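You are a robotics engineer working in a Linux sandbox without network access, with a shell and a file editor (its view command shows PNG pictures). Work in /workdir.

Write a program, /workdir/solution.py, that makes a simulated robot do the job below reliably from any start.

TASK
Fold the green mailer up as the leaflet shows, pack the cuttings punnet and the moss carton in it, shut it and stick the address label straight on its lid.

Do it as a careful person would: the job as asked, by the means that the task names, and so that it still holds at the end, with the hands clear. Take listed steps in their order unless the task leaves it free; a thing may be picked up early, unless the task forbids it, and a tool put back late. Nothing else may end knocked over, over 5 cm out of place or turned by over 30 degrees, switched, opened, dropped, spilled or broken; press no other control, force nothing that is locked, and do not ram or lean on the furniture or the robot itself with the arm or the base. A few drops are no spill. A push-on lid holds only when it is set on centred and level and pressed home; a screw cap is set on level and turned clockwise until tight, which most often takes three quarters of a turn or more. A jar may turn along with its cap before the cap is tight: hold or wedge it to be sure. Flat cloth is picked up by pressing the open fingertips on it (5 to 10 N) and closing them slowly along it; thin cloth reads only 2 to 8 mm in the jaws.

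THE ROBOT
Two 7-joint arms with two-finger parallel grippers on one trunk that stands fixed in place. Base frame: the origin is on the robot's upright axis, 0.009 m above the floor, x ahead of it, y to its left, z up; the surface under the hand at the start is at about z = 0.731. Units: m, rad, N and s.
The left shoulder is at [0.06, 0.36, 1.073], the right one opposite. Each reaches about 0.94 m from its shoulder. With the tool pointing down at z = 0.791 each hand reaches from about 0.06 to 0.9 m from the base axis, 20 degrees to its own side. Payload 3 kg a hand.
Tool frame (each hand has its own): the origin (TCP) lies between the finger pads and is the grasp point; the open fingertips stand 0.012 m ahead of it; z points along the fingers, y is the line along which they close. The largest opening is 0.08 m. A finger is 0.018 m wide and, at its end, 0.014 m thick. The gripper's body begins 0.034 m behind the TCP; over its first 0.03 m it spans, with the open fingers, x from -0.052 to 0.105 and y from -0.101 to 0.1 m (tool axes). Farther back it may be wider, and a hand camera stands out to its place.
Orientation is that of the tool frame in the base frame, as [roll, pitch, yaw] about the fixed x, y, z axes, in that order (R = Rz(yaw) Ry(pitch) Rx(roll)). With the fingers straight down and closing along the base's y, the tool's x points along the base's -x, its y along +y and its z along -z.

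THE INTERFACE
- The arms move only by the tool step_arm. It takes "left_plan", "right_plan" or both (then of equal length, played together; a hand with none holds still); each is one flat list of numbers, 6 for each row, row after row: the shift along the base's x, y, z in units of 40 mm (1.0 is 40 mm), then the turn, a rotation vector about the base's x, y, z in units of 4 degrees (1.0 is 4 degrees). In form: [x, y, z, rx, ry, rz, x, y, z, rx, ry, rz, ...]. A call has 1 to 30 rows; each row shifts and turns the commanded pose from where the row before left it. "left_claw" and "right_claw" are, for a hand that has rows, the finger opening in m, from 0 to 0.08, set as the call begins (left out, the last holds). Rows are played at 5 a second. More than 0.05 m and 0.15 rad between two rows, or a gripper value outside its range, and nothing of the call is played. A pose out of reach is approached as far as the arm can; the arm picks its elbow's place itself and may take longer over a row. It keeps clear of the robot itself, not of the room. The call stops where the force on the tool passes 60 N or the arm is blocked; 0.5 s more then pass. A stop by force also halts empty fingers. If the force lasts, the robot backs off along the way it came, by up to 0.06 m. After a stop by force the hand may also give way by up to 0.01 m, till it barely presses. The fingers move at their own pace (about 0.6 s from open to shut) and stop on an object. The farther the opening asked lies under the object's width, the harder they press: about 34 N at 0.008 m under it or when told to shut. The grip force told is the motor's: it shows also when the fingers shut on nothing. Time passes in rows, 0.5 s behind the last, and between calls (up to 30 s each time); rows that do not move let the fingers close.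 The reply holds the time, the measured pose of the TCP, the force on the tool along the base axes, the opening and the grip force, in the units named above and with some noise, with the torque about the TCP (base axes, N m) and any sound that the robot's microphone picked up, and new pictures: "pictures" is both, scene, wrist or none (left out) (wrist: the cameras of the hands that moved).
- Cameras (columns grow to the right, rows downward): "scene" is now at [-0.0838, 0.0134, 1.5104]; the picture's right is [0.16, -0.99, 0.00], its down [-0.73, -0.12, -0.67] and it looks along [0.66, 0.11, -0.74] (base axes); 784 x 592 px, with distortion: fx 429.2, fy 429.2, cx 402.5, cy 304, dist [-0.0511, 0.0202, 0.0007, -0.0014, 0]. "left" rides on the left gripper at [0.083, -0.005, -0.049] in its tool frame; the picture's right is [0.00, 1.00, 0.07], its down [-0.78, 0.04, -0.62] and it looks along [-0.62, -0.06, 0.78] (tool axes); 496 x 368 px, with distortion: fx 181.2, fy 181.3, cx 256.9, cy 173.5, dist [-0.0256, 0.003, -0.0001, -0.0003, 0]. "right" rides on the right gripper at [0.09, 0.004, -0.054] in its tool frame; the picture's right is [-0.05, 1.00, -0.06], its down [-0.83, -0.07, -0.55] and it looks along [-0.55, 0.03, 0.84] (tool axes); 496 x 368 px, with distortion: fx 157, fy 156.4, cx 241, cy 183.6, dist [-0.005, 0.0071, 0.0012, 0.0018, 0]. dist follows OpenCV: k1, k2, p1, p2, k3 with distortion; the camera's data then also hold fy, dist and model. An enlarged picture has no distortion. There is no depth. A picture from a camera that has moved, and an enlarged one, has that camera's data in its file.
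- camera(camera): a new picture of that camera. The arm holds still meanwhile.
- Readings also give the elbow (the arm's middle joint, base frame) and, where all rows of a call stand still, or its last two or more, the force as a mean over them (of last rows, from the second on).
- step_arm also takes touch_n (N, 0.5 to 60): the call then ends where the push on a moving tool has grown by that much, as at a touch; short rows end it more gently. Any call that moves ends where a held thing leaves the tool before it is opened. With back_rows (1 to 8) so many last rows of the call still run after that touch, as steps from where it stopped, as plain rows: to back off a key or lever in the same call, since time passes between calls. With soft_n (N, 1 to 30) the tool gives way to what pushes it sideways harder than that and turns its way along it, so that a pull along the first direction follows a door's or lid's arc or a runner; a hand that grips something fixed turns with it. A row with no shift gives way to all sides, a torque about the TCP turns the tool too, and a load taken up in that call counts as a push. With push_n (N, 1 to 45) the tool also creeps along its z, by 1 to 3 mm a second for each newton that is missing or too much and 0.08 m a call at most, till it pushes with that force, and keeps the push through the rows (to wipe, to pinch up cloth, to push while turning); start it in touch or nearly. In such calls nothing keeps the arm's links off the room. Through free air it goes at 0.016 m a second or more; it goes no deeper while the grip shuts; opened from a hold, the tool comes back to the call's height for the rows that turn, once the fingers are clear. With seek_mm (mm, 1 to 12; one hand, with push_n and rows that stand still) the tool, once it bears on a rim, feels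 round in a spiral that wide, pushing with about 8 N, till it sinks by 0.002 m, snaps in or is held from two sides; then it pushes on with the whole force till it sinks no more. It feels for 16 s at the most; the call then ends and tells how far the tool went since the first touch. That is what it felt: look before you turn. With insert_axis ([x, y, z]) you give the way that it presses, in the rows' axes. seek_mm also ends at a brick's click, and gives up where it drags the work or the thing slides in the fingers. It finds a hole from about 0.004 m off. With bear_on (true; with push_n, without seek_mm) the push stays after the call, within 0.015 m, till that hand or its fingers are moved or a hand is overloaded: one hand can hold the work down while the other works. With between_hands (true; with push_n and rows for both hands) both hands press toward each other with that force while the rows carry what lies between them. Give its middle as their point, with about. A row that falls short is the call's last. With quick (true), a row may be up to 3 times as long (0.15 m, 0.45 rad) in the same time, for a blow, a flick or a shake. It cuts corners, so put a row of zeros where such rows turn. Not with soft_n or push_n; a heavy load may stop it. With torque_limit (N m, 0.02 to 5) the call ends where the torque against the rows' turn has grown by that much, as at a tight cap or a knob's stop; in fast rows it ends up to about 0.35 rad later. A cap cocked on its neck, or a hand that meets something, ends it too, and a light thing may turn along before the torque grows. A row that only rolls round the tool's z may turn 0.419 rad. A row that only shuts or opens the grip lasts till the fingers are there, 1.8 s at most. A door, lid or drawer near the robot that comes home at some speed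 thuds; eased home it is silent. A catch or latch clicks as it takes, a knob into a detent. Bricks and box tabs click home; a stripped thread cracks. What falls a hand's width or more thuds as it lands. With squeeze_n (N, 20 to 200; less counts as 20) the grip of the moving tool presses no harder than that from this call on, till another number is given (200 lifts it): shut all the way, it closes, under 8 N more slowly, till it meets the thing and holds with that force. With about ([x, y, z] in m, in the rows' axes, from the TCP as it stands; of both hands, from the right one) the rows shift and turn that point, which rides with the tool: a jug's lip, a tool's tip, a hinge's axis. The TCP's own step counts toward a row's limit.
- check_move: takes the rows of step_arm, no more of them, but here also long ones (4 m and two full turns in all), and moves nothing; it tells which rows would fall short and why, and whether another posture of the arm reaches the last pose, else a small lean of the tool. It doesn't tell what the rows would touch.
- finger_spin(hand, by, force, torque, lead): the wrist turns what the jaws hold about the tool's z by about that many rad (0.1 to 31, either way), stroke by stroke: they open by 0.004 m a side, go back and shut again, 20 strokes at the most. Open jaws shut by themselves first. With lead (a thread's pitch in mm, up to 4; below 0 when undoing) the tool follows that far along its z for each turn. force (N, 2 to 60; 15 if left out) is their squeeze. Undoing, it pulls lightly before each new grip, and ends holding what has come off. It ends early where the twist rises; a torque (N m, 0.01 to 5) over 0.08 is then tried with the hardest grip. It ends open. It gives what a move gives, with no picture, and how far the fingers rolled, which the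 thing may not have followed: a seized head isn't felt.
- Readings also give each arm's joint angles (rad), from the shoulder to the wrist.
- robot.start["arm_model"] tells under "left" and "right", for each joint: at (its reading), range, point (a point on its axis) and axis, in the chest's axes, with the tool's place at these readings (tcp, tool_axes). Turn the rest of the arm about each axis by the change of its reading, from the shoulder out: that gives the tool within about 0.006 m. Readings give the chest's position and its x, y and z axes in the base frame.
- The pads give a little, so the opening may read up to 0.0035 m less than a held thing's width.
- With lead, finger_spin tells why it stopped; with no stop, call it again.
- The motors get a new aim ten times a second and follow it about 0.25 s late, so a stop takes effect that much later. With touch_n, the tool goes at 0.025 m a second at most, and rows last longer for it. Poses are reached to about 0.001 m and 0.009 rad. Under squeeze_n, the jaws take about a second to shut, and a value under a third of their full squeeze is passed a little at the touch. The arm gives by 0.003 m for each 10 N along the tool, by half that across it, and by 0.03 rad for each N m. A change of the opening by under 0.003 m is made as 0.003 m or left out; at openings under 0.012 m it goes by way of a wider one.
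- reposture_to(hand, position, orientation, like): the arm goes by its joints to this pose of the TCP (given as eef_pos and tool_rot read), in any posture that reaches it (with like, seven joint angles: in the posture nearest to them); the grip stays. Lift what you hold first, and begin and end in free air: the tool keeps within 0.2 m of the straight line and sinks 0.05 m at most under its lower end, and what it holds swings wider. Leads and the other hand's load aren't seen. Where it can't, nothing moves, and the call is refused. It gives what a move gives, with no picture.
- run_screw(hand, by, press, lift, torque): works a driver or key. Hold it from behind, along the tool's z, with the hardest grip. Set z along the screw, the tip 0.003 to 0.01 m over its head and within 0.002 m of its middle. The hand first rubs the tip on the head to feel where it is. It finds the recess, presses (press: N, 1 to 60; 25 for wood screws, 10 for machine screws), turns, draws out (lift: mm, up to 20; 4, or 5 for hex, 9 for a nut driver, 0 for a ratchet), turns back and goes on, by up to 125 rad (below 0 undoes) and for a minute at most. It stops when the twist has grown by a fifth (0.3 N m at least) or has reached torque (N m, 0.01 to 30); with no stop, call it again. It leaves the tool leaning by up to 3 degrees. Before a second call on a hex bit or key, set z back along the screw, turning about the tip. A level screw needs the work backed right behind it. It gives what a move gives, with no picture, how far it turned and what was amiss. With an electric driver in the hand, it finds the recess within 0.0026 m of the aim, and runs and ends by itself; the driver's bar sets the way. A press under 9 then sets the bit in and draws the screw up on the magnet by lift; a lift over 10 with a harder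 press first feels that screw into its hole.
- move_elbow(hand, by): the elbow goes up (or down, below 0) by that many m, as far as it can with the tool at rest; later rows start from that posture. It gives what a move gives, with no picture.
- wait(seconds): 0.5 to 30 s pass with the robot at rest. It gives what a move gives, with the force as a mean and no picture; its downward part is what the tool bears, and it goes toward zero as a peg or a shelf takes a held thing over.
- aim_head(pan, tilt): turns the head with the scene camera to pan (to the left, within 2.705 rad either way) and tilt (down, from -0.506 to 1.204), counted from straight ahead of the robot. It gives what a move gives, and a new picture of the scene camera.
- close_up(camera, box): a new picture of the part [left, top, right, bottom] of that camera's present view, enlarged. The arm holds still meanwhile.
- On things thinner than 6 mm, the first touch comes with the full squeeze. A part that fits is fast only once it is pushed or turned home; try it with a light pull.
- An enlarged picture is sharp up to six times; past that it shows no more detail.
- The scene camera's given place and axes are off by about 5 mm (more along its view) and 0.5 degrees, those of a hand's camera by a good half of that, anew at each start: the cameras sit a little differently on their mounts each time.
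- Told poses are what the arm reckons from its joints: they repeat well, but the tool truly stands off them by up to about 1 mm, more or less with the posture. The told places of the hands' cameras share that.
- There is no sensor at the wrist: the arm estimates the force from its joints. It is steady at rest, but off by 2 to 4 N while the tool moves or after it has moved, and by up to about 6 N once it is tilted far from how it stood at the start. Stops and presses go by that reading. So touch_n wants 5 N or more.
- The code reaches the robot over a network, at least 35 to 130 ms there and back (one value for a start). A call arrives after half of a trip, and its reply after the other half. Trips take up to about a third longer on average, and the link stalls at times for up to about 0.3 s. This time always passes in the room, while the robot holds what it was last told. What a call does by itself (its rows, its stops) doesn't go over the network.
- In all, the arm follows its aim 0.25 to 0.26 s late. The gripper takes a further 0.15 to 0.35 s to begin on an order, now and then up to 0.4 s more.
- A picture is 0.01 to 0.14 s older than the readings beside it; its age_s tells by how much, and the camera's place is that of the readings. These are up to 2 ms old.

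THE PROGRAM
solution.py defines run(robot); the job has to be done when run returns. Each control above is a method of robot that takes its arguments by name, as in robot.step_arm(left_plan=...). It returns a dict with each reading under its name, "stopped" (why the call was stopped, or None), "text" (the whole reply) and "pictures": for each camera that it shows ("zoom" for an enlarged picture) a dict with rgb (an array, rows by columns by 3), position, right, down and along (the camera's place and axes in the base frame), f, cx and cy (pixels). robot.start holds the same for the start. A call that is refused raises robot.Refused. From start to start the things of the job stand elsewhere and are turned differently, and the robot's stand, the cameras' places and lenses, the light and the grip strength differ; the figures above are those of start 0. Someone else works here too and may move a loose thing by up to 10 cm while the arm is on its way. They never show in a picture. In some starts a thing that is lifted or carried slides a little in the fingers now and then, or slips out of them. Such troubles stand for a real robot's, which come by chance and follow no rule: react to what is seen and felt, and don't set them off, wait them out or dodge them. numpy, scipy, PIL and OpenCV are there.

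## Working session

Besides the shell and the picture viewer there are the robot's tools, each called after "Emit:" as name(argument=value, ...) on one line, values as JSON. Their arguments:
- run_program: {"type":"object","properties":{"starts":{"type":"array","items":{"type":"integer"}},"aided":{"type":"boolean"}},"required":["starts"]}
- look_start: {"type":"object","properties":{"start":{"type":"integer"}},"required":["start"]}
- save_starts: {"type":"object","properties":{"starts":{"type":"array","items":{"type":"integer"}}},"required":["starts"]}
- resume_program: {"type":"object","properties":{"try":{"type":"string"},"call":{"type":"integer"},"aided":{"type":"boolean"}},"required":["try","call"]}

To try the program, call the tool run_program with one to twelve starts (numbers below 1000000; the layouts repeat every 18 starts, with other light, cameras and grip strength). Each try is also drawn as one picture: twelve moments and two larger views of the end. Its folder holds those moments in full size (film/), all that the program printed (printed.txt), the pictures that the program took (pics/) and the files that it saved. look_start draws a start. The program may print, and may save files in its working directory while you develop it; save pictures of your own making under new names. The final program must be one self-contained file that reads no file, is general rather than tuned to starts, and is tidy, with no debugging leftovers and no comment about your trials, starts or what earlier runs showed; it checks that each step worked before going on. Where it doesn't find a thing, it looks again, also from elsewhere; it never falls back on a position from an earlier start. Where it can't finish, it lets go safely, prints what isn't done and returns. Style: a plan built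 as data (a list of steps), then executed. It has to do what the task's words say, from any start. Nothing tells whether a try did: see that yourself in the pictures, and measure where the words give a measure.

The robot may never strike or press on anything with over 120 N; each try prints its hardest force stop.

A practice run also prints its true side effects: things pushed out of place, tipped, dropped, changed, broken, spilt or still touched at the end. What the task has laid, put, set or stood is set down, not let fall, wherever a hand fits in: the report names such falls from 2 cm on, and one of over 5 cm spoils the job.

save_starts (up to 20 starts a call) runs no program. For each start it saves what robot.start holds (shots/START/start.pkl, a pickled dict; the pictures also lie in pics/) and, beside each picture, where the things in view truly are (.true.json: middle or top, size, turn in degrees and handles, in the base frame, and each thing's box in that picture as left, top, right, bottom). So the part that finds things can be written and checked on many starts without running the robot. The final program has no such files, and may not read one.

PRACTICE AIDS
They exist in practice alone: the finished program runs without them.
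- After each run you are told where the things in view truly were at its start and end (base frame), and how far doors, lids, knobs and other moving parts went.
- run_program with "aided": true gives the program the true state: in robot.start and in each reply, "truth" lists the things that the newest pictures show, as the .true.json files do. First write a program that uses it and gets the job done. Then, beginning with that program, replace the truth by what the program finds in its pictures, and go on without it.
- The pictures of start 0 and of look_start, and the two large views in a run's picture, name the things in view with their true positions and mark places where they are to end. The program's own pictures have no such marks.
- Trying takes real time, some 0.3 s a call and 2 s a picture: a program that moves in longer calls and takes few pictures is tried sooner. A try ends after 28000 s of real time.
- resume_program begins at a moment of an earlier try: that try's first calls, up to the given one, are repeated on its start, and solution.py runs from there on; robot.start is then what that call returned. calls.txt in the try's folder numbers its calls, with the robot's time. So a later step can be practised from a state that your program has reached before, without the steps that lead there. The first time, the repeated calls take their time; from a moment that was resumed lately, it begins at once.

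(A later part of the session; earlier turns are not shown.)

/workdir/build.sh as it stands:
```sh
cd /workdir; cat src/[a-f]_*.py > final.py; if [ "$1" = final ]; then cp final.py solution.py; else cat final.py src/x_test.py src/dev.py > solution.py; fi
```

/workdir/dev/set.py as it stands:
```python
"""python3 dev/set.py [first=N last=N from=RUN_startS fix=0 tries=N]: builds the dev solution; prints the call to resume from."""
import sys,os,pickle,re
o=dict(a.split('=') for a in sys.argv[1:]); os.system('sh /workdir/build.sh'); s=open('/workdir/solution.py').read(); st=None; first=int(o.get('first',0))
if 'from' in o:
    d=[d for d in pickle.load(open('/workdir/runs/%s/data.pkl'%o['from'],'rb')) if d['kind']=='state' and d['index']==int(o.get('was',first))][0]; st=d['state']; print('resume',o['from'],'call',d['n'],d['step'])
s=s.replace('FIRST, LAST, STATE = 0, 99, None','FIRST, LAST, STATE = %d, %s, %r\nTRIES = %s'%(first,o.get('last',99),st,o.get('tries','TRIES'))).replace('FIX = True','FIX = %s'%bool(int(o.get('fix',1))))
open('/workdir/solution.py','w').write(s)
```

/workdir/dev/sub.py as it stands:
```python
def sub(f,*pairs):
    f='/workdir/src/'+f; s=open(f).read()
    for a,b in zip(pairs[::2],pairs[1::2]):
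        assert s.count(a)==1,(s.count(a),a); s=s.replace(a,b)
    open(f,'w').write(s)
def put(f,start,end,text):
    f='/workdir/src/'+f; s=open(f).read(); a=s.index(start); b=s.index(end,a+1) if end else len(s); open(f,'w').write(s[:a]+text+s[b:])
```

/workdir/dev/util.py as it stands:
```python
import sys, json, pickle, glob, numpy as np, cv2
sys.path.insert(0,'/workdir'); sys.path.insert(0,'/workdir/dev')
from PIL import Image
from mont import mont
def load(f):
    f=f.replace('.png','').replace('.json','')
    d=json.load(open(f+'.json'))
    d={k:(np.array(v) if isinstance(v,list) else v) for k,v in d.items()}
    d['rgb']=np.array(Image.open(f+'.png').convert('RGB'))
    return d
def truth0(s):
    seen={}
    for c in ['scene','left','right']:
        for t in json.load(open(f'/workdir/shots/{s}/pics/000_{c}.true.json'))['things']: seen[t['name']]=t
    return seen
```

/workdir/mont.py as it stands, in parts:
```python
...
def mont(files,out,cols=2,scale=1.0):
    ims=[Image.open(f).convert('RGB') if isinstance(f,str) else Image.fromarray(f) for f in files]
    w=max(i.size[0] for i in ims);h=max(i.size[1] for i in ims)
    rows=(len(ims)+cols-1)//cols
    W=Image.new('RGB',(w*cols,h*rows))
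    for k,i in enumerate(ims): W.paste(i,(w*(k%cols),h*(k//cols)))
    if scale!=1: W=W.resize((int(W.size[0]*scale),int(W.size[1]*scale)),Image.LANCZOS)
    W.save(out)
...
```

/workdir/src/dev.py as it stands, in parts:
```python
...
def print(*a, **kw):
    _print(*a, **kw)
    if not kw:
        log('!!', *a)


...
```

```bash
cd /workdir && for s in 1 0 5; do echo == $s; cat runs/037_start$s/log.txt; done; ls runs/037_start1 runs/037_start1/pics | head -40
```

```text
== 1
0 0s STEP 0 find the things | before: 0 0
5 6s   find mailer 001_scene 0.93 [ 6. -6.] 0
12 20s   > stopped in row 8 (left hand): the force on the tool changed by as much as was asked; the commanded pose now lies on the row's line
14 27s   calib 0.91 (array([0.4, 0.1, 0.9]), -0.3)
15 27s   find feeder 005_scene 0.60 [-1. -3.] -1
16 27s   find punnet 006_scene 0.87 [-0. -1.] 0
17 27s   find carton 007_scene 0.73 [0. 1.] 1
18 27s STEP 1 choose where to work | before: 3 2
18 27s STEP 2 make room at the punnet | before: 0 0
18 27s STEP 3 make room at the carton | before: 0 0
21 36s   find carton 009_right 0.72 [2. 1.] 1
23 40s   > stopped in row 7 (right hand): the force on the tool changed by as much as was asked; the commanded pose now lies on the row's lin
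30 46s   find carton 010_right 0.72 [1. 1.] 0
30 46s STEP 4 bring the mailer to the edge | before: 2 10
36 54s   look 011 0.90 d=0.8,-0.5,0.3 
38 58s   > stopped in row 6 (left hand): the force on the tool changed by as much as was asked; the commanded pose now lies on the row's line
45 63s   look 014 0.89 d=1.2,-1.2,-0.4 
45 63s STEP 5 tune the cameras | before: 16 3
63 88s   calib 0.93 (array([1.3, 0.6, 0.9]), 0.4)
63 88s STEP 6 crease the front and back walls | before: 2 2
73 100s   look 024 0.82 d=1.3,-0.6,-0.4 
81 116s   look 027 0.73 d=-0.6,-1.5,0.1 fw=34 
88 122s   look 030 0.72 d=0.2,-1.8,0.2 
104 153s   look 033 0.86 d=0.7,0.2,0.5 fw=39 bw=24 
108 163s !! The mailer is folded, packed, shut and labelled.
108 163s END
== 0
0 0s STEP 0 find the things | before: 0 0
5 5s   find mailer 001_scene 0.89 [  2. -18.] 0
12 18s   > stopped in row 10 (left hand): the force on the tool changed by as much as was asked; the commanded pose now lies on the row's lin
14 24s   calib 0.92 (array([0.1, 0.8, 0.8]), 0.4)
15 24s   find feeder 005_scene 0.64 [-0. -3.] -3
16 24s   find punnet 006_scene 0.69 [ 1. -2.] 2
17 24s   find carton 007_scene 0.61 [-0. -1.] 1
18 24s STEP 1 choose where to work | before: 3 3
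18 24s STEP 2 make room at the punnet | before: 0 0
18 24s STEP 3 make room at the carton | before: 0 0
18 24s STEP 4 bring the mailer to the edge | before: 0 0
24 32s   look 009 0.89 d=-0.8,0.9,-0.2 
26 36s   > stopped in row 6 (left hand): the force on the tool changed by as much as was asked; the commanded pose now lies on the row's line
34 49s   look 012 0.87 d=-0.4,0.4,0.2 
38 59s   look 015 0.84 d=1.1,0.4,0.2 
40 63s   > stopped in row 7 (left hand): the force on the tool changed by as much as was asked; the commanded pose now lies on the row's line
47 72s   look 018 0.89 d=0.6,0.1,-0.2 
51 74s   look 021 0.91 d=0.4,0.4,-0.2 
53 78s   > stopped in row 6 (left hand): the force on the tool changed by as much as was asked; the commanded pose now lies on the row's line
60 83s   look 024 0.89 d=1.1,-0.5,0.4 
64 85s   look 027 0.90 d=0.9,-0.2,0.4 
66 89s   > stopped in row 6 (left hand): the force on the tool changed by as much as was asked; the commanded pose now lies on the row's line
73 93s   look 030 0.90 d=0.3,0.4,-0.2 
73 93s STEP 5 tune the cameras | before: 18 3
92 121s   calib 0.91 (array([-0.4,  0.3,  0.8]), 0.4)
92 121s STEP 6 crease the front and back walls | before: 2 3
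102 134s   look 040 0.83 d=0.7,-0.2,-0.4 
110 149s   look 043 0.73 d=1.2,-0.8,0.2 fw=34 
117 156s   look 046 0.75 d=1.4,-0.5,0.3 
133 187s   look 049 0.86 d=1.5,0.8,-0.3 bw=24 
137 196s !! The mailer is folded, packed, shut and labelled.
137 196s END
== 5
0 0s STEP 0 find the things | before: 0 0
5 6s   find mailer 001_scene 0.89 [-3.  5.] 0
12 19s   > stopped in row 9 (left hand): the force on the tool changed by as much as was asked; the commanded pose now lies on the row's line
14 25s   calib 0.92 (array([ 0.1, -0.1,  0.6]), 0.2)
15 25s   find feeder 005_scene 0.56 [-3. -2.] -2
16 25s   find punnet 006_scene 0.72 [-2. -2.] 0
17 25s   find carton 007_scene 0.36 [2. 2.] 0
18 25s STEP 1 choose where to work | before: 2 4
18 25s STEP 2 make room at the punnet | before: 0 0
21 35s   find punnet 009_right 0.42 [-1.  2.] -2
23 52s   > stopped in row 6 (right hand): the force on the tool changed by as much as was asked; the commanded pose now lies on the row's lin
31 70s   find punnet 010_right 0.57 [-1.  3.] -5
31 70s STEP 3 make room at the carton | before: 2 8
31 70s STEP 4 bring the mailer to the edge | before: 0 0
38 83s   look 011 0.71 d=0.0,-0.4,0.2 low=-6? 
42 87s   look 014 0.68 d=-0.3,-0.2,0.1 low=0(-8) 
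44 91s   > stopped in row 5 (left hand): the force on the tool changed by as much as was asked; the commanded pose now lies on the row's line
52 103s   look 017 0.51 d=-3.2,-2.1,-0.6! 
56 106s   look 020 0.71 d=-0.0,0.8,0.3 
58 110s   > stopped in row 6 (left hand): the force on the tool changed by as much as was asked; the commanded pose now lies on the row's line
65 115s   look 023 0.75 d=-0.0,1.2,0.4 
69 117s   look 026 0.75 d=0.1,1.3,0.3 
71 121s   > stopped in row 6 (left hand): the force on the tool changed by as much as was asked; the commanded pose now lies on the row's line
78 126s   look 029 0.73 d=-0.3,0.2,-0.1 
78 126s STEP 5 tune the cameras | before: 18 3
98 159s   calib 0.92 (array([-0.2, -0.3,  0.6]), 0.4)
98 159s STEP 6 crease the front and back walls | before: 2 3
108 172s   look 039 0.81 d=-0.0,0.4,-0.2 
116 188s   look 042 0.74 d=0.5,-0.2,-0.2 fw=34 
123 194s   look 045 0.78 d=1.3,-0.6,-0.3 
139 225s   look 048 0.86 d=-0.1,-0.0,-0.0 bw=24 
143 235s !! The mailer is folded, packed, shut and labelled.
143 235s END
runs/037_start1:
calls.txt
data.pkl
film
film.png
log.txt
pics
printed.txt
solution.py

runs/037_start1/pics:
000_left.json
000_left.png
000_right.json
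000_right.png
000_scene.json
000_scene.png
006_scene.json
006_scene.png
007_scene.json
007_scene.png
009_left.json
009_left.png
012_left.json
012_left.png
018_scene.json
018_scene.png
019_scene.json
019_scene.png
020_scene.json
020_scene.png
021_scene.json
021_scene.png
024_right.json
024_right.png
035_right.json
035_right.png
040_scene.json
040_scene.png
041_left.json
```

```bash
cd /workdir && head -14 runs/037_start1/calls.txt | cut -c1-150; tail -3 runs/037_start1/calls.txt | cut -c1-150; ls runs/037_start5/pics | grep png | tr '\n' ' '
```

```text
1 0.8 s step_arm
2 3.6 s step_arm
3 4.4 s step_arm
4 6.2 s step_arm
5 6.3 s camera
6 7.0 s camera
7 10.3 s step_arm
8 10.5 s camera
9 16.4 s step_arm
10 16.6 s camera
11 18.2 s step_arm
12 20.5 s step_arm
13 22.3 s step_arm
14 26.7 s step_arm
106 157.6 s step_arm
107 159.7 s step_arm
108 163.3 s step_arm
000_left.png 000_right.png 000_scene.png 006_scene.png 007_scene.png 009_left.png 012_left.png 018_scene.png 019_scene.png 020_scene.png 021_scene.png 025_right.png 038_right.png 046_scene.png 047_left.png 048_right.png 050_scene.png 051_left.png 052_right.png 062_scene.png 063_left.png 064_right.png 066_scene.png 067_left.png 068_right.png 076_scene.png 077_left.png 078_right.png 080_scene.png 081_left.png 082_right.png 090_scene.png 091_left.png 092_right.png 094_left.png 096_left.png 099_left.png 102_scene.png 107_left.png 110_right.png 115_right.png 124_scene.png 125_left.png 126_right.png 133_scene.png 134_left.png 135_right.png 140_scene.png 141_left.png 142_right.png 158_scene.png 159_left.png 160_right.png 
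```

```bash
cd /workdir && cat >> dev/util.py <<'E'
def picfile(run,name):
    fs=sorted(f for f in glob.glob('/workdir/runs/%s/pics/*.png'%run) if not f.split('/')[-1].startswith('000'))
    k=int(str(name).split('_')[0]); return fs[k-1]
def pic(run,name): return load(picfile(run,name))
E
cat > dev/m.py <<'E'
"""python3 dev/m.py RUN_startS k1,k2,... [cols scale]: montage of the k-th pictures of a run -> /tmp/m.png"""
import sys; sys.path.insert(0,'/workdir/dev')
from util import *
fs=[picfile(sys.argv[1],k) for k in sys.argv[2].split(',')]; print([f.split('/')[-1] for f in fs])
ims=[cv2.resize(np.array(Image.open(f).convert('RGB')),(640,480),interpolation=cv2.INTER_CUBIC) for f in fs]
mont(ims,'/tmp/m.png',int(sys.argv[3]) if len(sys.argv)>3 else min(3,len(fs)),float(sys.argv[4]) if len(sys.argv)>4 else 0.8)
E
cd dev && python3 -c "
from sub import *
sub('dev.py', \"not ('touch_n' in kw and 'touch' in l)\", \"'as was asked' not in l\")
" && cd .. && python3 dev/set.py tries=1
```

```text
(no output)
```

Emit:
run_program(starts=[1,2,3,4], aided=true)

```text
start 1: the program ran to its end; ended at 436 s after 246 calls; force stops 0; side effects: none; picture: runs/038_start1/film.png
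truly, at the start (base frame, m): green mailer middle [0.487, 0.145, 0.736], turned -99.0 degrees; cuttings punnet middle [0.497, -0.423, 0.746], turned -39.0 degrees; green mailer inside top [0.491, 0.144, 0.738], turned -99.0 degrees; moss carton middle [0.371, -0.183, 0.743], turned 68.0 degrees; address label middle [0.491, -0.254, 0.81], turned -81.0 degrees; label feeder middle [0.536, -0.247, 0.772], turned -81.0 degrees; mailer leaflet middle [0.689, -0.357, 0.876], turned -103.0 degrees; light switch rocker middle [0.873, 0.11, 1.188], turned to 7.0 degrees (shut -7.0, open 7.0); green mailer right inner wall middle [0.457, -0.042, 0.736], turned to -0.0 degrees (shut 90.0, open 0.0); green mailer back wall middle [0.57, 0.131, 0.736], turned to -0.0 degrees (shut 90.0, open 0.0); green mailer left back ear middle [0.585, 0.238, 0.736], turned to 0.0 degrees (shut 90.0, open 0.0); green mailer lid middle [0.65, 0.118, 0.736], turned to -0.0 degrees (shut 90.0, open 0.0); green mailer left lid wing middle [0.666, 0.217, 0.736], turned to 0.0 degrees (shut 90.0, open 0.0); green mailer right wall top middle [0.463, -0.008, 0.736], turned to -0.0 degrees (shut 90.0, open 0.0); clear pane middle [0.295, -0.527, 0.793], turned -138.0 degrees; green mailer left outer wall middle [0.507, 0.263, 0.736], turned to -0.0 degrees (shut 90.0, open 0.0)
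truly, at the end (base frame, m): green mailer middle [0.485, 0.17, 0.736], turned -99.0 degrees; cuttings punnet middle [0.497, -0.423, 0.746], turned -39.0 degrees; green mailer inside top [0.489, 0.169, 0.738], turned -99.0 degrees; moss carton middle [0.353, -0.176, 0.743], turned 68.0 degrees; address label middle [0.491, -0.254, 0.81], turned -81.0 degrees; green mailer left lid wing middle [0.561, 0.259, 0.849], turned to 0.1 degrees (shut 90.0, open 0.0); green mailer tuck flap middle [0.552, 0.159, 0.926], turned to 0.7 degrees (shut 90.0, open 0.0); corner post middle [0.504, -0.581, 0.804], turned -102.0 degrees; mailer leaflet middle [0.689, -0.357, 0.876], turned -103.0 degrees; corner post middle [0.496, -0.618, 0.804], turned -102.0 degrees; corner post middle [0.488, -0.655, 0.804], turned -102.0 degrees; clear pane middle [0.349, -0.586, 0.793], turned -138.0 degrees; clear pane middle [0.323, -0.558, 0.793], turned -138.0 degrees; clear pane middle [0.374, -0.614, 0.793], turned -138.0 degrees; green mailer lid middle [0.546, 0.16, 0.849], turned to 0.5 degrees (shut 90.0, open 0.0); green mailer left inner wall middle [0.514, 0.356, 0.737], turned to 0.3 degrees (shut 90.0, open 0.0)
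truly, parts that move: light switch rocker turns from -7 (shut) to 7 (open) degrees: 7 at the start, 7 to 7 on the way, 7 at the end; green mailer right inner wall turns from 90 (shut) to 0 (open) degrees: -0 at the start, -0 to 65 on the way, 36.6 at the end; green mailer back wall turns from 90 (shut) to 0 (open) degrees: -0 at the start, -0 to 145.7 on the way, 84.6 at the end; green mailer left back ear turns from 90 (shut) to 0 (open) degrees: 0 at the start, -20.5 to 149.6 on the way, 88.7 at the end; green mailer lid turns from 90 (shut) to 0 (open) degrees: -0 at the start, -0.4 to 1.6 on the way, 0.5 at the end; green mailer left lid wing turns from 90 (shut) to 0 (open) degrees: 0 at the start, 0 to 0.1 on the way, 0.1 at the end; green mailer right wall top turns from 90 (shut) to 0 (open) degrees: -0 at the start, -0.4 to 97.8 on the way, 56.3 at the end; green mailer left outer wall turns from 90 (shut) to 0 (open) degrees: -0 at the start, -2 to 4.2 on the way, 0.7 at the end
Could not roll the right wall in: the tab did not click
Not done: roll the right wall in, roll the left wall in, fold the left wing, fold the right wing, draw the box near, fold the tuck flap, pack the punnet, pack the carton, shut the lid, set the box clear, stick the label on, press the label down.

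start 2: the program ran to its end; ended at 349 s after 217 calls; force stops 0; side effects: none; picture: runs/038_start2/film.png
truly, at the start (base frame, m): green mailer middle [0.566, 0.419, 0.751], turned -59.0 degrees; cuttings punnet middle [0.54, -0.066, 0.761], turned 41.0 degrees; green mailer inside top [0.57, 0.421, 0.753], turned -59.0 degrees; moss carton middle [0.483, 0.06, 0.759], turned 93.0 degrees; address label middle [0.593, 0.098, 0.825], turned -69.0 degrees; green mailer front wall middle [0.496, 0.377, 0.751], turned to 0.0 degrees (shut 90.0, open 0.0); green mailer left front ear middle [0.441, 0.469, 0.751], turned to -0.0 degrees (shut 90.0, open 0.0); green mailer left outer wall middle [0.505, 0.522, 0.751], turned to -0.0 degrees (shut 90.0, open 0.0); green mailer back wall middle [0.638, 0.462, 0.751], turned to -0.0 degrees (shut 90.0, open 0.0); green mailer left wall top middle [0.487, 0.552, 0.751], turned to -0.0 degrees (shut 90.0, open 0.0); green mailer left back ear middle [0.581, 0.553, 0.751], turned to 0.0 degrees (shut 90.0, open 0.0); green mailer right front ear middle [0.552, 0.285, 0.751], turned to -0.0 degrees (shut 90.0, open 0.0); green mailer right outer wall middle [0.628, 0.316, 0.751], turned to -0.0 degrees (shut 90.0, open 0.0); green mailer left inner wall middle [0.469, 0.581, 0.751], turned to -0.0 degrees (shut 90.0, open 0.0); label feeder middle [0.635, 0.114, 0.787], turned -69.0 degrees; green mailer right back ear middle [0.692, 0.369, 0.751], turned to 0.0 degrees (shut 90.0, open 0.0)
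truly, at the end (base frame, m): green mailer middle [0.466, 0.415, 0.751], turned -72.0 degrees; cuttings punnet middle [0.54, -0.066, 0.761], turned 41.0 degrees; green mailer inside top [0.469, 0.417, 0.753], turned -72.0 degrees; moss carton middle [0.485, 0.041, 0.759], turned 89.0 degrees; address label middle [0.593, 0.098, 0.825], turned -69.0 degrees; green mailer tuck flap middle [0.532, 0.437, 0.941], turned to 0.9 degrees (shut 90.0, open 0.0); green mailer lid middle [0.525, 0.435, 0.864], turned to 0.5 degrees (shut 90.0, open 0.0); green mailer left lid wing middle [0.495, 0.53, 0.864], turned to 0.1 degrees (shut 90.0, open 0.0); green mailer right lid wing middle [0.556, 0.339, 0.864], turned to 0.3 degrees (shut 90.0, open 0.0); green mailer back wall middle [0.518, 0.432, 0.783], turned to 84.1 degrees (shut 90.0, open 0.0); green mailer front wall middle [0.414, 0.399, 0.783], turned to 84.8 degrees (shut 90.0, open 0.0); green mailer left back ear middle [0.488, 0.535, 0.781], turned to -9.2 degrees (shut 90.0, open 0.0); green mailer right back ear middle [0.53, 0.333, 0.783], turned to 54.7 degrees (shut 90.0, open 0.0); clear pane middle [0.627, -0.328, 0.804], turned -135.0 degrees; clear pane middle [0.605, -0.306, 0.804], turned -135.0 degrees; green mailer left front ear middle [0.381, 0.501, 0.781], turned to -0.6 degrees (shut 90.0, open 0.0)
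truly, parts that move: green mailer front wall turns from 90 (shut) to 0 (open) degrees: 0 at the start, 0 to 142.8 on the way, 84.8 at the end; green mailer left front ear turns from 90 (shut) to 0 (open) degrees: -0 at the start, -13.3 to -0 on the way, -0.6 at the end; green mailer left outer wall turns from 90 (shut) to 0 (open) degrees: -0 at the start, -0.1 to 2.1 on the way, 0 at the end; green mailer back wall turns from 90 (shut) to 0 (open) degrees: -0 at the start, -0 to 146.4 on the way, 84.1 at the end; green mailer left wall top turns from 90 (shut) to 0 (open) degrees: -0 at the start, -0.6 to 0.2 on the way, -0.3 at the end; green mailer left back ear turns from 90 (shut) to 0 (open) degrees: 0 at the start, -23.4 to 0.1 on the way, -9.2 at the end; green mailer right front ear turns from 90 (shut) to 0 (open) degrees: -0 at the start, -13.3 to 25.8 on the way, 11.8 at the end; green mailer right outer wall turns from 90 (shut) to 0 (open) degrees: -0 at the start, -7.9 to 1.5 on the way, 0 at the end
Could not fold the right ears in: the right front ear stands at 12 degrees
Not done: fold the right ears in, fold the left ears in, set the back wall upright, roll the right wall in, roll the left wall in, fold the left wing, fold the right wing, draw the box near, fold the tuck flap, pack the punnet, pack the carton, shut the lid, set the box clear, stick the label on, press the label down.

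start 3: the program ran to its end; ended at 433 s after 249 calls; force stops 0; side effects: none; picture: runs/038_start3/film.png
truly, at the start (base frame, m): green mailer middle [0.595, 0.172, 0.749], turned -5.0 degrees; cuttings punnet middle [0.42, -0.282, 0.759], turned 1.0 degrees; green mailer inside top [0.595, 0.176, 0.751], turned -5.0 degrees; moss carton middle [0.423, -0.09, 0.756], turned -154.0 degrees; address label middle [0.535, -0.141, 0.823], turned -109.0 degrees; label feeder middle [0.578, -0.155, 0.785], turned -109.0 degrees; mailer leaflet middle [0.722, -0.268, 0.889], turned -100.0 degrees; green mailer left outer wall middle [0.475, 0.183, 0.749], turned to -0.0 degrees (shut 90.0, open 0.0); green mailer left wall top middle [0.441, 0.186, 0.749], turned to -0.0 degrees (shut 90.0, open 0.0); green mailer left back ear middle [0.495, 0.263, 0.749], turned to 0.0 degrees (shut 90.0, open 0.0); green mailer left inner wall middle [0.407, 0.189, 0.749], turned to -0.0 degrees (shut 90.0, open 0.0); green mailer left front ear middle [0.48, 0.1, 0.749], turned to -0.0 degrees (shut 90.0, open 0.0); green mailer back wall middle [0.603, 0.254, 0.749], turned to -0.0 degrees (shut 90.0, open 0.0); green mailer left lid wing middle [0.511, 0.344, 0.749], turned to 0.0 degrees (shut 90.0, open 0.0); green mailer front wall middle [0.587, 0.089, 0.749], turned to 0.0 degrees (shut 90.0, open 0.0); clear pane middle [0.37, -0.425, 0.801], turned -127.0 degrees
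truly, at the end (base frame, m): green mailer middle [0.486, 0.232, 0.749], turned -92.0 degrees; cuttings punnet middle [0.42, -0.282, 0.759], turned 1.0 degrees; green mailer inside top [0.49, 0.232, 0.751], turned -92.0 degrees; moss carton middle [0.423, -0.09, 0.756], turned -154.0 degrees; address label middle [0.535, -0.141, 0.823], turned -109.0 degrees; green mailer tuck flap middle [0.558, 0.229, 0.939], turned to 0.9 degrees (shut 90.0, open 0.0); green mailer left lid wing middle [0.554, 0.329, 0.861], turned to -0.4 degrees (shut 90.0, open 0.0); corner post middle [0.535, -0.501, 0.811], turned -95.0 degrees; clear pane middle [0.455, -0.49, 0.801], turned -127.0 degrees; corner post middle [0.532, -0.536, 0.811], turned -95.0 degrees; clear pane middle [0.428, -0.469, 0.801], turned -127.0 degrees; clear pane middle [0.397, -0.446, 0.801], turned -127.0 degrees; green mailer lid middle [0.55, 0.229, 0.862], turned to 0.5 degrees (shut 90.0, open 0.0); corner post middle [0.529, -0.57, 0.811], turned -95.0 degrees; clear pane middle [0.37, -0.425, 0.801], turned -127.0 degrees; corner post middle [0.525, -0.605, 0.811], turned -95.0 degrees
truly, parts that move: green mailer left outer wall turns from 90 (shut) to 0 (open) degrees: -0 at the start, -2 to 4.2 on the way, 0.7 at the end; green mailer left wall top turns from 90 (shut) to 0 (open) degrees: -0 at the start, -0.5 to 0.2 on the way, -0.2 at the end; green mailer left back ear turns from 90 (shut) to 0 (open) degrees: 0 at the start, -23.4 to 152.1 on the way, 90.3 at the end; green mailer left inner wall turns from 90 (shut) to 0 (open) degrees: -0 at the start, -0 to 0.5 on the way, 0.4 at the end; green mailer left front ear turns from 90 (shut) to 0 (open) degrees: -0 at the start, -11.9 to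 153.4 on the way, 91.2 at the end; green mailer back wall turns from 90 (shut) to 0 (open) degrees: -0 at the start, -0 to 146.4 on the way, 83.4 at the end; green mailer left lid wing turns from 90 (shut) to 0 (open) degrees: 0 at the start, -0.4 to 0.1 on the way, -0.4 at the end; green mailer front wall turns from 90 (shut) to 0 (open) degrees: 0 at the start, 0 to 142.2 on the way, 84.8 at the end
Could not roll the right wall in: the tab did not click
Not done: roll the right wall in, roll the left wall in, fold the left wing, fold the right wing, draw the box near, fold the tuck flap, pack the punnet, pack the carton, shut the lid, set the box clear, stick the label on, press the label down.

start 4: the program ran to its end; ended at 318 s after 202 calls; force stops 0; side effects: none; picture: runs/038_start4/film.png
truly, at the start (base frame, m): green mailer middle [0.574, 0.393, 0.744], turned -55.0 degrees; cuttings punnet middle [0.711, -0.023, 0.754], turned -146.0 degrees; green mailer inside top [0.578, 0.396, 0.746], turned -55.0 degrees; moss carton middle [0.586, 0.096, 0.751], turned 122.0 degrees; address label middle [0.687, 0.115, 0.818], turned -53.0 degrees; label feeder middle [0.723, 0.142, 0.78], turned -53.0 degrees; green mailer front wall middle [0.507, 0.346, 0.744], turned to 0.0 degrees (shut 90.0, open 0.0); green mailer left front ear middle [0.446, 0.434, 0.744], turned to -0.0 degrees (shut 90.0, open 0.0); mailer leaflet middle [0.924, 0.066, 0.884], turned -76.0 degrees; clear pane middle [0.711, -0.253, 0.795], turned -75.0 degrees; clear pane middle [0.675, -0.263, 0.795], turned -75.0 degrees; clear pane middle [0.741, -0.245, 0.795], turned -75.0 degrees; clear pane middle [0.642, -0.272, 0.795], turned -75.0 degrees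; green mailer left outer wall middle [0.505, 0.492, 0.744], turned to -0.0 degrees (shut 90.0, open 0.0); green mailer left wall top middle [0.485, 0.52, 0.744], turned to -0.0 degrees (shut 90.0, open 0.0); green mailer right front ear middle [0.569, 0.258, 0.744], turned to -0.0 degrees (shut 90.0, open 0.0)
truly, at the end (base frame, m): green mailer middle [0.525, 0.418, 0.744], turned -64.0 degrees; cuttings punnet middle [0.711, -0.023, 0.754], turned -146.0 degrees; green mailer inside top [0.528, 0.42, 0.746], turned -64.0 degrees; moss carton middle [0.556, 0.066, 0.751], turned 132.0 degrees; address label middle [0.687, 0.115, 0.818], turned -53.0 degrees; green mailer right lid wing middle [0.625, 0.356, 0.856], turned to 0.0 degrees (shut 90.0, open 0.0); green mailer tuck flap middle [0.589, 0.449, 0.934], turned to -0.3 degrees (shut 90.0, open 0.0); label feeder middle [0.723, 0.142, 0.78], turned -53.0 degrees; green mailer right inner wall middle [0.607, 0.248, 0.746], turned to 1.2 degrees (shut 90.0, open 0.0); green mailer right wall top middle [0.592, 0.279, 0.744], turned to 1.2 degrees (shut 90.0, open 0.0); green mailer right front ear middle [0.528, 0.301, 0.775], turned to 16.5 degrees (shut 90.0, open 0.0); green mailer right back ear middle [0.599, 0.347, 0.776], turned to 58.8 degrees (shut 90.0, open 0.0); green mailer right outer wall middle [0.577, 0.31, 0.744], turned to 0.0 degrees (shut 90.0, open 0.0); green mailer lid middle [0.582, 0.446, 0.856], turned to 0.6 degrees (shut 90.0, open 0.0); green mailer left lid wing middle [0.538, 0.536, 0.856], turned to 0.1 degrees (shut 90.0, open 0.0); green mailer back wall middle [0.574, 0.442, 0.776], turned to 83.5 degrees (shut 90.0, open 0.0)
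truly, parts that move: green mailer front wall turns from 90 (shut) to 0 (open) degrees: 0 at the start, 0 to 141.7 on the way, 84.1 at the end; green mailer left front ear turns from 90 (shut) to 0 (open) degrees: -0 at the start, -10.8 to -0 on the way, -1 at the end; green mailer left outer wall turns from 90 (shut) to 0 (open) degrees: -0 at the start, -0 to 2.3 on the way, 0 at the end; green mailer left wall top turns from 90 (shut) to 0 (open) degrees: -0 at the start, -0.5 to 0.1 on the way, -0.1 at the end; green mailer right front ear turns from 90 (shut) to 0 (open) degrees: -0 at the start, -10.8 to 27.7 on the way, 16.5 at the end; green mailer right inner wall turns from 90 (shut) to 0 (open) degrees: -0 at the start, -0 to 2.2 on the way, 1.2 at the end; green mailer left inner wall turns from 90 (shut) to 0 (open) degrees: -0 at the start, -0 to 0.5 on the way, 0.1 at the end; green mailer left back ear turns from 90 (shut) to 0 (open) degrees: 0 at the start, -23.8 to 0.1 on the way, -10 at the end
Could not fold the right ears in: the right front ear stands at 16 degrees
The right hand is hindered: a pose is out of reach for the right hand
Not done: fold the right ears in, fold the left ears in, set the back wall upright, roll the right wall in, roll the left wall in, fold the left wing, fold the right wing, draw the box near, fold the tuck flap, pack the punnet, pack the carton, shut the lid, set the box clear, stick the label on, press the label down.
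```

```bash
cd /workdir && for s in 1 2 3 4; do echo == $s; sed -n '/STEP 7/,$p' runs/038_start$s/log.txt | cut -c1-160 | grep -v 'Not done'; grep '!$' runs/038_start$s/log.txt; done
```

```text
== 1
104 159s STEP 7 raise the back wall | before: 21 25
109 162s   look 036 0.86 d=0.1,-0.2,0.4 
120 196s   look 039 0.81 d=0.7,-1.1,0.3 bw=86 lbe=-5? rbe=-6(0) 
120 196s STEP 8 raise the front wall | before: 18 25
131 212s   look 042 0.76 d=0.9,-0.9,-0.3 
142 241s   look 045 0.81 d=1.5,-0.8,-0.4 fw=83 bw=76 
142 241s STEP 9 fold the right ears in | before: 27 9
147 247s   look 048 0.76 d=1.3,-0.8,-0.3 
167 288s   look 051 0.68 d=-1.4,-0.4,-0.4 fw=70? rfe=93(72) rbe=86(77) 
167 288s STEP 10 fold the left ears in | before: 24 7
178 309s   look 054 0.79 d=1.0,-0.8,-0.4 
198 349s   look 057 0.75 d=2.4,-0.8,-0.2 lfe=93(79) lbe=89 rfe=93(83) 
198 349s STEP 11 set the back wall upright | before: 4 26
203 362s STEP 12 roll the right wall in | before: 3 24
211 374s   look 060 0.83 d=0.9,-0.5,-0.2 bw=85? 
218 382s   look 063 0.74 d=1.5,-1.4,0.1 fw=90 bw=81 lbe=89(102) 
229 406s   > stopped in row 2 (right hand): the held thing left the tool; the commanded pose is now the measured one
235 414s !! Could not roll the right wall in: the tab did not click
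246 436s END
== 2
144 202s STEP 7 raise the back wall | before: 27 20
149 205s   look 054 0.85 d=1.8,0.8,0.1 
160 240s   look 057 0.77 d=0.8,0.9,0.8 bw=134(98) rbe=-10(0) rlw=6 
160 240s STEP 8 raise the front wall | before: 17 21
171 253s   look 060 0.66 d=-0.0,1.1,0.1 bw=86(134) lbe=-9(1) rlw=1 
182 280s   look 063 0.80 d=0.6,0.1,0.1 fw=85 bw=75 
182 280s STEP 9 fold the right ears in | before: 36 14
187 286s   look 066 0.77 d=-0.1,-0.4,-0.0 
207 326s   look 069 0.67 d=0.3,-0.3,0.4 bw=85? rfe=12(88) rbe=55(1) 
207 326s !! Could not fold the right ears in: the right front ear stands at 12 degrees
217 349s END
== 3
106 160s STEP 7 raise the back wall | before: 28 23
111 163s   look 040 0.85 d=0.6,-0.6,-0.1 
122 198s   look 043 0.79 d=0.3,-0.2,0.2 bw=86 lbe=-8? rbe=-9(-3) 
122 198s STEP 8 raise the front wall | before: 17 21
133 213s   look 046 0.78 d=-0.4,-0.7,0.4 
144 240s   look 049 0.76 d=0.0,-1.4,0.4 fw=84 bw=75 
144 240s STEP 9 fold the right ears in | before: 31 14
149 246s   look 052 0.78 d=0.2,-1.6,0.4 
169 286s   look 055 0.71 d=-1.8,-1.1,-0.1 fw=69? rfe=94(83) rbe=84(101) 
169 286s STEP 10 fold the left ears in | before: 28 25
180 307s   look 058 0.76 d=0.2,-0.8,-0.1 
200 346s   look 061 0.65 d=1.5,-0.4,0.2 lfe=91 lbe=90 
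200 346s STEP 11 set the back wall upright | before: 4 26
205 360s STEP 12 roll the right wall in | before: 2 24
213 372s   look 064 0.82 d=-0.1,-0.9,-0.1 bw=86? 
220 379s   look 067 0.80 d=-0.6,-2.3,0.7 fw=90 bw=82 lfe=91(84) rbe=84(91) 
230 401s   > stopped in row 2 (right hand): the held thing left the tool; the commanded pose is now the measured one
232 402s   > stopped in row 2 (right hand): the held thing left the tool; the commanded pose is now the measured one
238 411s !! Could not roll the right wall in: the tab did not click
249 433s END
== 4
130 177s STEP 7 raise the back wall | before: 27 17
135 179s   look 048 0.85 d=1.5,-0.4,0.3 
146 212s   look 051 0.78 d=0.7,0.1,0.1 bw=87 lbe=-10 rbe=-12(0) 
146 212s STEP 8 raise the front wall | before: 21 16
157 226s   look 054 0.77 d=0.9,-0.8,-0.1 
168 252s   look 057 0.79 d=0.8,-1.0,0.5 fw=84 bw=76 
168 252s STEP 9 fold the right ears in | before: 35 11
173 258s   look 060 0.77 d=-0.6,-1.6,0.5 rbe=-16? 
193 298s   look 063 0.44 d=2.2,2.9,1.7! bw=82? rfe=16(91) rbe=59(0) 
193 298s !! Could not fold the right ears in: the right front ear stands at 16 degrees
200 315s   > right hand out of reach, approached as far as the arm can: row 3 (row 3: the arm is stretched; short by 0.036 m and 0.0 rad)
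200 315s !! The right hand is hindered: a pose is out of reach for the right hand
202 318s END
```

```bash
cd /workdir && python3 dev/m.py 038_start2 57,58,59,66,68,71 3 0.8
```

```text
['182_scene.png', '183_left.png', '184_right.png', '211_scene.png', '213_right.png', '235_right.png']
```

View /tmp/m.png

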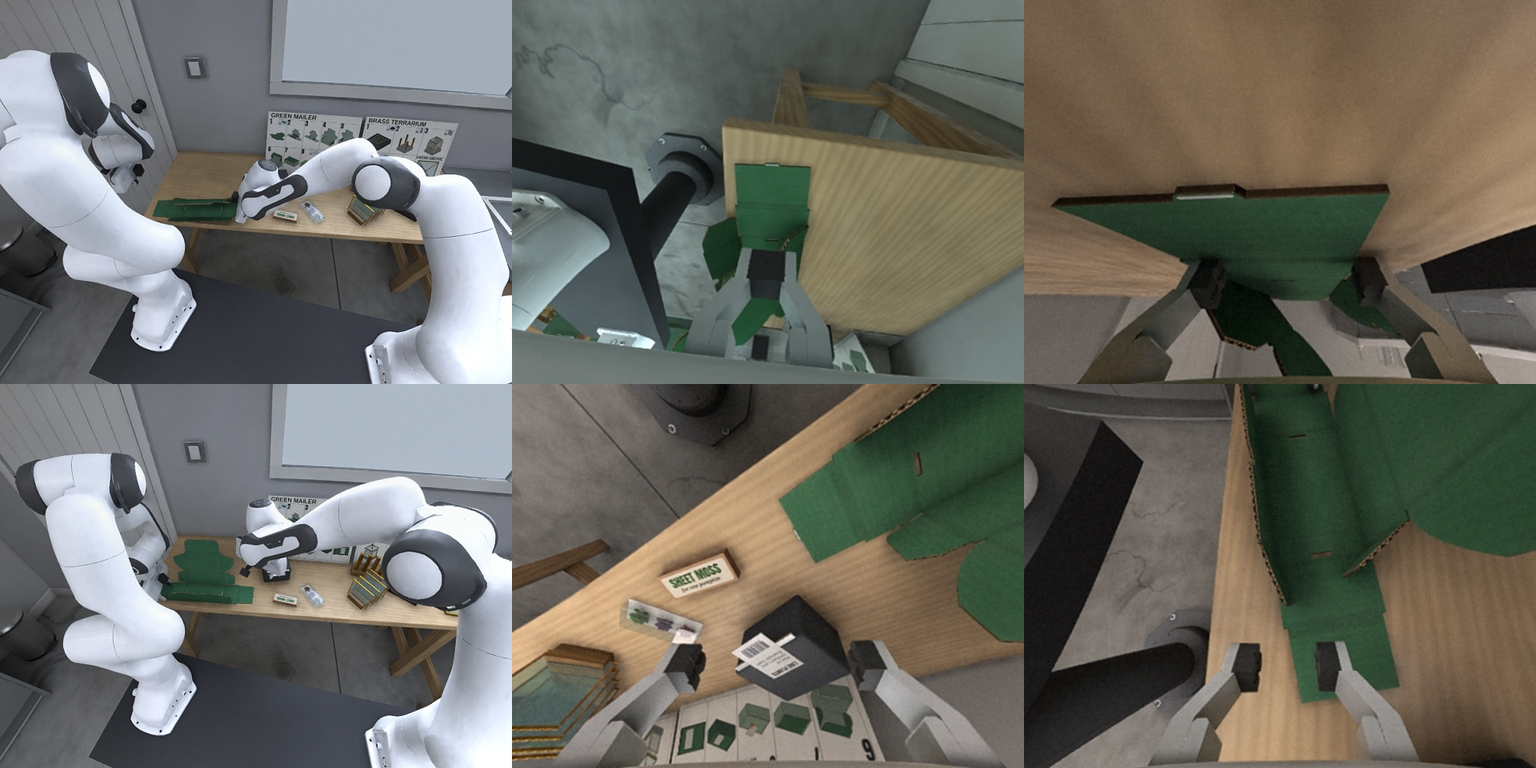

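```bash
cd /workdir && ls src_v1 dev && grep -n "def " src_v1/*.py | head -80
```

```text
dev:
base.py
benches.pkl
btest.py
dry.py
e1.py
e10.py
e2.py
e3.py
e4.py
e5.py
e6.py
e7.py
e8.py
e9.py
ecommon.py
kin.py
layouts.py
m.py
set.py
sim.py
steps.py
sub.py
tables.pkl
try.py
ttest.py
util.py
vtest.py

src_v1:
a_motion.py
b_vision.py
c_steps.py
dev.py
x_test.py
src_v1/a_motion.py:30:def vec(*values):
src_v1/a_motion.py:34:def unit(v):
src_v1/a_motion.py:38:def heading(angle):
src_v1/a_motion.py:42:def azimuth(v):
src_v1/a_motion.py:46:def wrapped(angle, middle=0, period=360):
src_v1/a_motion.py:50:def turn(axis, angle):
src_v1/a_motion.py:54:def spin(vector):
src_v1/a_motion.py:58:def spin_of(matrix):
src_v1/a_motion.py:62:def sweep(first, last, step=6):
src_v1/a_motion.py:66:def tool(camera, lean_x=0, lean_y=0):
src_v1/a_motion.py:71:def upright(hand, axes):
src_v1/a_motion.py:77:def shifted(pose, by):
src_v1/a_motion.py:81:def raised(pose, by):
src_v1/a_motion.py:85:def backed(pose, by):
src_v1/a_motion.py:92:    def __init__(self, origin, yaw):
src_v1/a_motion.py:96:    def world(self, points):
src_v1/a_motion.py:99:    def local(self, points):
src_v1/a_motion.py:102:    def pose(self, x, y, z, axes):
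src_v1/a_motion.py:111:    def __init__(self, robot, readings):
src_v1/a_motion.py:116:    def resync(self):
src_v1/a_motion.py:119:    def pose(self, hand):
src_v1/a_motion.py:123:    def force(self, hand):
src_v1/a_motion.py:126:    def opening(self, hand):
src_v1/a_motion.py:129:    def wait(self, seconds):
src_v1/a_motion.py:132:    def rows(self, paths, speed):
src_v1/a_motion.py:147:    def move(self, paths, speed=FAST, jaws=None, carrying=False, **options):
src_v1/a_motion.py:176:    def go(self, hand, *path, speed=FAST, jaws=None, **options):
src_v1/a_motion.py:179:    def grip(self, hand, opening, **options):
src_v1/a_motion.py:183:    def flight(self, hand, goal):
src_v1/a_motion.py:190:    def untwist(self, hand):
src_v1/a_motion.py:200:    def touch_down(self, hand, depth):
src_v1/b_vision.py:10:def oblong(x0, x1, y0, y1):
src_v1/b_vision.py:14:def disc(x, y, radius):
src_v1/b_vision.py:18:def along(outline, spacing):
src_v1/b_vision.py:28:def level(points, z=0):
src_v1/b_vision.py:32:def die_cut():
src_v1/b_vision.py:55:def folded(angles):
src_v1/b_vision.py:85:    def __init__(self, camera, data):
src_v1/b_vision.py:93:    def project(self, points, error):
src_v1/b_vision.py:104:def sample(image, pixels, beyond=0):
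src_v1/b_vision.py:108:def grid(xs, ys):
src_v1/b_vision.py:112:def tones(rgb):
src_v1/b_vision.py:118:def bareness(rgb, ground):
src_v1/b_vision.py:124:def paint(image, outline, colour):
src_v1/b_vision.py:128:def drawing(look, ground, grain):
src_v1/b_vision.py:142:    def __init__(self, robot):
src_v1/b_vision.py:146:    def take(self, camera):
src_v1/b_vision.py:149:    def top_view(self, picture, frame, points, z=0):
src_v1/b_vision.py:152:    def ground(self, picture, near):
src_v1/b_vision.py:161:    def find(self, picture, name, near, radius):
src_v1/b_vision.py:166:        def match(template, first, grain, frame, span):
src_v1/b_vision.py:183:    def faces(self, picture, box, angles):
src_v1/b_vision.py:192:    def shadow(self, picture, faces, scale):
src_v1/b_vision.py:198:    def likeliest(self, pictures, box, angles, crease, choices):
src_v1/b_vision.py:200:        def cover(angle):
src_v1/b_vision.py:205:    def edges(self, picture, box, angles, reach):
src_v1/b_vision.py:224:    def fit(self, pictures, box, angles, leeway, calibrate=False):
src_v1/b_vision.py:232:        def moved(change):
src_v1/b_vision.py:239:        def misses(change, found):
src_v1/b_vision.py:249:        def costs(change, found, scale):
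src_v1/b_vision.py:260:    def table(self, picture, near):
src_v1/b_vision.py:264:        def beginning(frame, points, places):
src_v1/c_steps.py:11:def outward(hand):
src_v1/c_steps.py:16:def park(job, hand, camera=None, jaws=None):
src_v1/c_steps.py:27:def hold_flap(job, hand):
src_v1/c_steps.py:37:def pusher(job, hand, x, corner, way, below, lean, aside):
src_v1/c_steps.py:44:def wall_point(way, angle, reach):
src_v1/c_steps.py:49:def drag(job, hand, dx, dy, dyaw=0):
src_v1/c_steps.py:61:def hold_down(job, y):
src_v1/c_steps.py:68:def crease_walls(job):
src_v1/c_steps.py:79:        def at(a, overlap):
src_v1/c_steps.py:93:def raise_wall(job, hand, way):
src_v1/c_steps.py:97:    def at(angle, reach, below):
src_v1/c_steps.py:123:def fold_ears(job, hand):
src_v1/c_steps.py:129:    def at(x, y):
src_v1/c_steps.py:150:def right_back_wall(job):
src_v1/c_steps.py:155:    def at(angle):
src_v1/c_steps.py:163:def pinch_front(job, hand):
src_v1/c_steps.py:177:def roll_side(job, hand):
src_v1/c_steps.py:185:    def at(corner, lean, offset, skew=0):
```

```bash
cd /workdir && sed -n 123,150p src_v1/c_steps.py; sed -n 177,225p src_v1/c_steps.py; ls runs/038_start2/film; sed -n 186,208p runs/038_start2/calls.txt | tr '\n' ';'
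```

```text
def fold_ears(job, hand):
    """Hooks each ear at this end round with one finger, then holds both well in till their creases settle."""
    arms, side = job.arms, SIDE[hand]
    axes = tool(outward(hand) + 180, lean_x=side * 55)
    park(job, hand, FRONT - side * 30, jaws=80)

    def at(x, y):
        return job.box.pose(side * x, y, 25, axes)

    arms.go(hand, raised(at(165, 40), 60))
    for way in (1, -1):
        arms.go(hand, at(160, way * 40), jaws=80)
        arms.go(hand, at(120, way * 40), speed=STEADY)
        arms.go(hand, at(118, way * 30), at(113, way * 16), at(102, way * 7), speed=STEADY / 2, jaws=26)
        arms.wait(2)
        job.note('hooked')
        arms.go(hand, at(160, way * 16), speed=2 * STEADY)
    arms.go(hand, at(160, 0), jaws=80)
    arms.go(hand, at(116, 0), speed=STEADY)
    arms.go(hand, at(100, 0), at(60, 0), speed=STEADY / 2, jaws=52)
    arms.wait(10)
    job.note('in')
    arms.go(hand, at(100, 0), speed=STEADY / 2, jaws=30)
    arms.go(hand, at(170, 0))
    job.locate()


def right_back_wall(job):
def roll_side(job, hand):
    """Raises the side wall at this end and rolls its inner half over the ears till its tab clicks into the base."""
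    arms, side, holder = job.arms, SIDE[hand], OTHER[hand]
    park(job, hand, FRONT, jaws=0)
    flat = pinch_front(job, holder)
    job.locate()
    box = job.box

    def at(corner, lean, offset, skew=0):
        """The pose in which the point of the fingertips that lies so far inward of their middle is at (x, z)."""
        x, z = corner + offset * heading(-lean)
        return box.pose(side * x, -20 - skew / 2, z, tool(FRONT - side * skew, side * lean))

    def lifting(angle, overlap):
        lean = np.interp(angle, [0, 30], [10, 20])
        edge = vec(HALF_LENGTH, 0) + (SIDE_FLAP - overlap) * heading(angle)
        corner = edge - np.interp(angle, [0, 90], [14, 20]) * heading(90 - lean)
        return at(np.maximum(corner, [0, 6.5]), lean, FINGER, np.interp(angle, [40, 80], [15, 0]))

    def rolling(angle):
        hinge = vec(HALF_LENGTH, WALL + CARD / 2) + 7 * heading(90 + angle / 2)
        corner = hinge + np.interp(angle, [120, 160], [37, 32]) * heading(90 + angle) + CARD / 2 * heading(angle)
        lean = np.interp(angle, [100, 180], [20, 0])
        gap = (HALF_LENGTH + CARD / 2 - corner[0]) / heading(lean)[0] if angle > 90 else 47
        return at(corner, lean, gap / 2 + np.interp(angle, [20, 70], [FINGER, 0])), gap

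    pivot, tilt = box.world([-side * HALF_LENGTH, 0, 0]), spin(box.axes @ [0, -side * 4.5, 0])
    arms.go(holder, (pivot + tilt @ (flat[0] - pivot), tilt @ flat[1]), speed=SLOW)
    arms.go(hand, raised(lifting(9, -14), 60))
    arms.go(hand, lifting(9, -14), speed=STEADY)
    job.note('tilted')
    arms.go(hand, *[lifting(a, 4) for a in sweep(9, 30)], speed=STEADY)
    arms.move({hand: [lifting(a, 4) for a in sweep(33, 100)], holder: [flat]}, STEADY)
    job.note('up')
    arms.go(hand, rolling(10)[0], jaws=47)
    arms.go(hand, *[rolling(a)[0] for a in sweep(10, 100)], speed=STEADY / 2)
    job.note('level')
    arms.heard = ''
    for angle in (120, 135, 150, 160, 170, 180):
        pose, gap = rolling(angle)
        arms.go(hand, pose, pose, speed=STEADY, jaws=gap if angle < 180 else 0)
    arms.wait(1)
    clicked = 'click' in arms.heard
    job.note('rolled %.1f' % arms.opening(hand))
    arms.grip(hand, 30)
    arms.go(hand, raised(pose, 55), speed=2 * STEADY)
    arms.grip(hand, 0)
    arms.go(hand, raised(pose, 40), speed=STEADY)
    arms.go(hand, raised(pose, 28), speed=SLOW)
00_0s.png
01_26s.png
02_47s.png
03_64s.png
04_84s.png
05_110s.png
06_147s.png
07_202s.png
08_253s.png
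09_280s.png
10_322s.png
11_349s.png
186 286.0 s camera;187 286.1 s camera;188 289.2 s step_arm;189 290.2 s step_arm;190 291.5 s step_arm;191 293.8 s step_arm;192 296.4 s wait;193 297.8 s step_arm;194 299.2 s step_arm;195 300.4 s step_arm;196 302.6 s step_arm;197 305.2 s wait;198 306.4 s step_arm;199 307.7 s step_arm;200 308.9 s step_arm;201 311.5 s step_arm;202 322.1 s wait;203 324.2 s step_arm;204 325.6 s step_arm;205 325.7 s camera;206 325.8 s camera;207 325.9 s camera;208 328.4 s step_arm;
```

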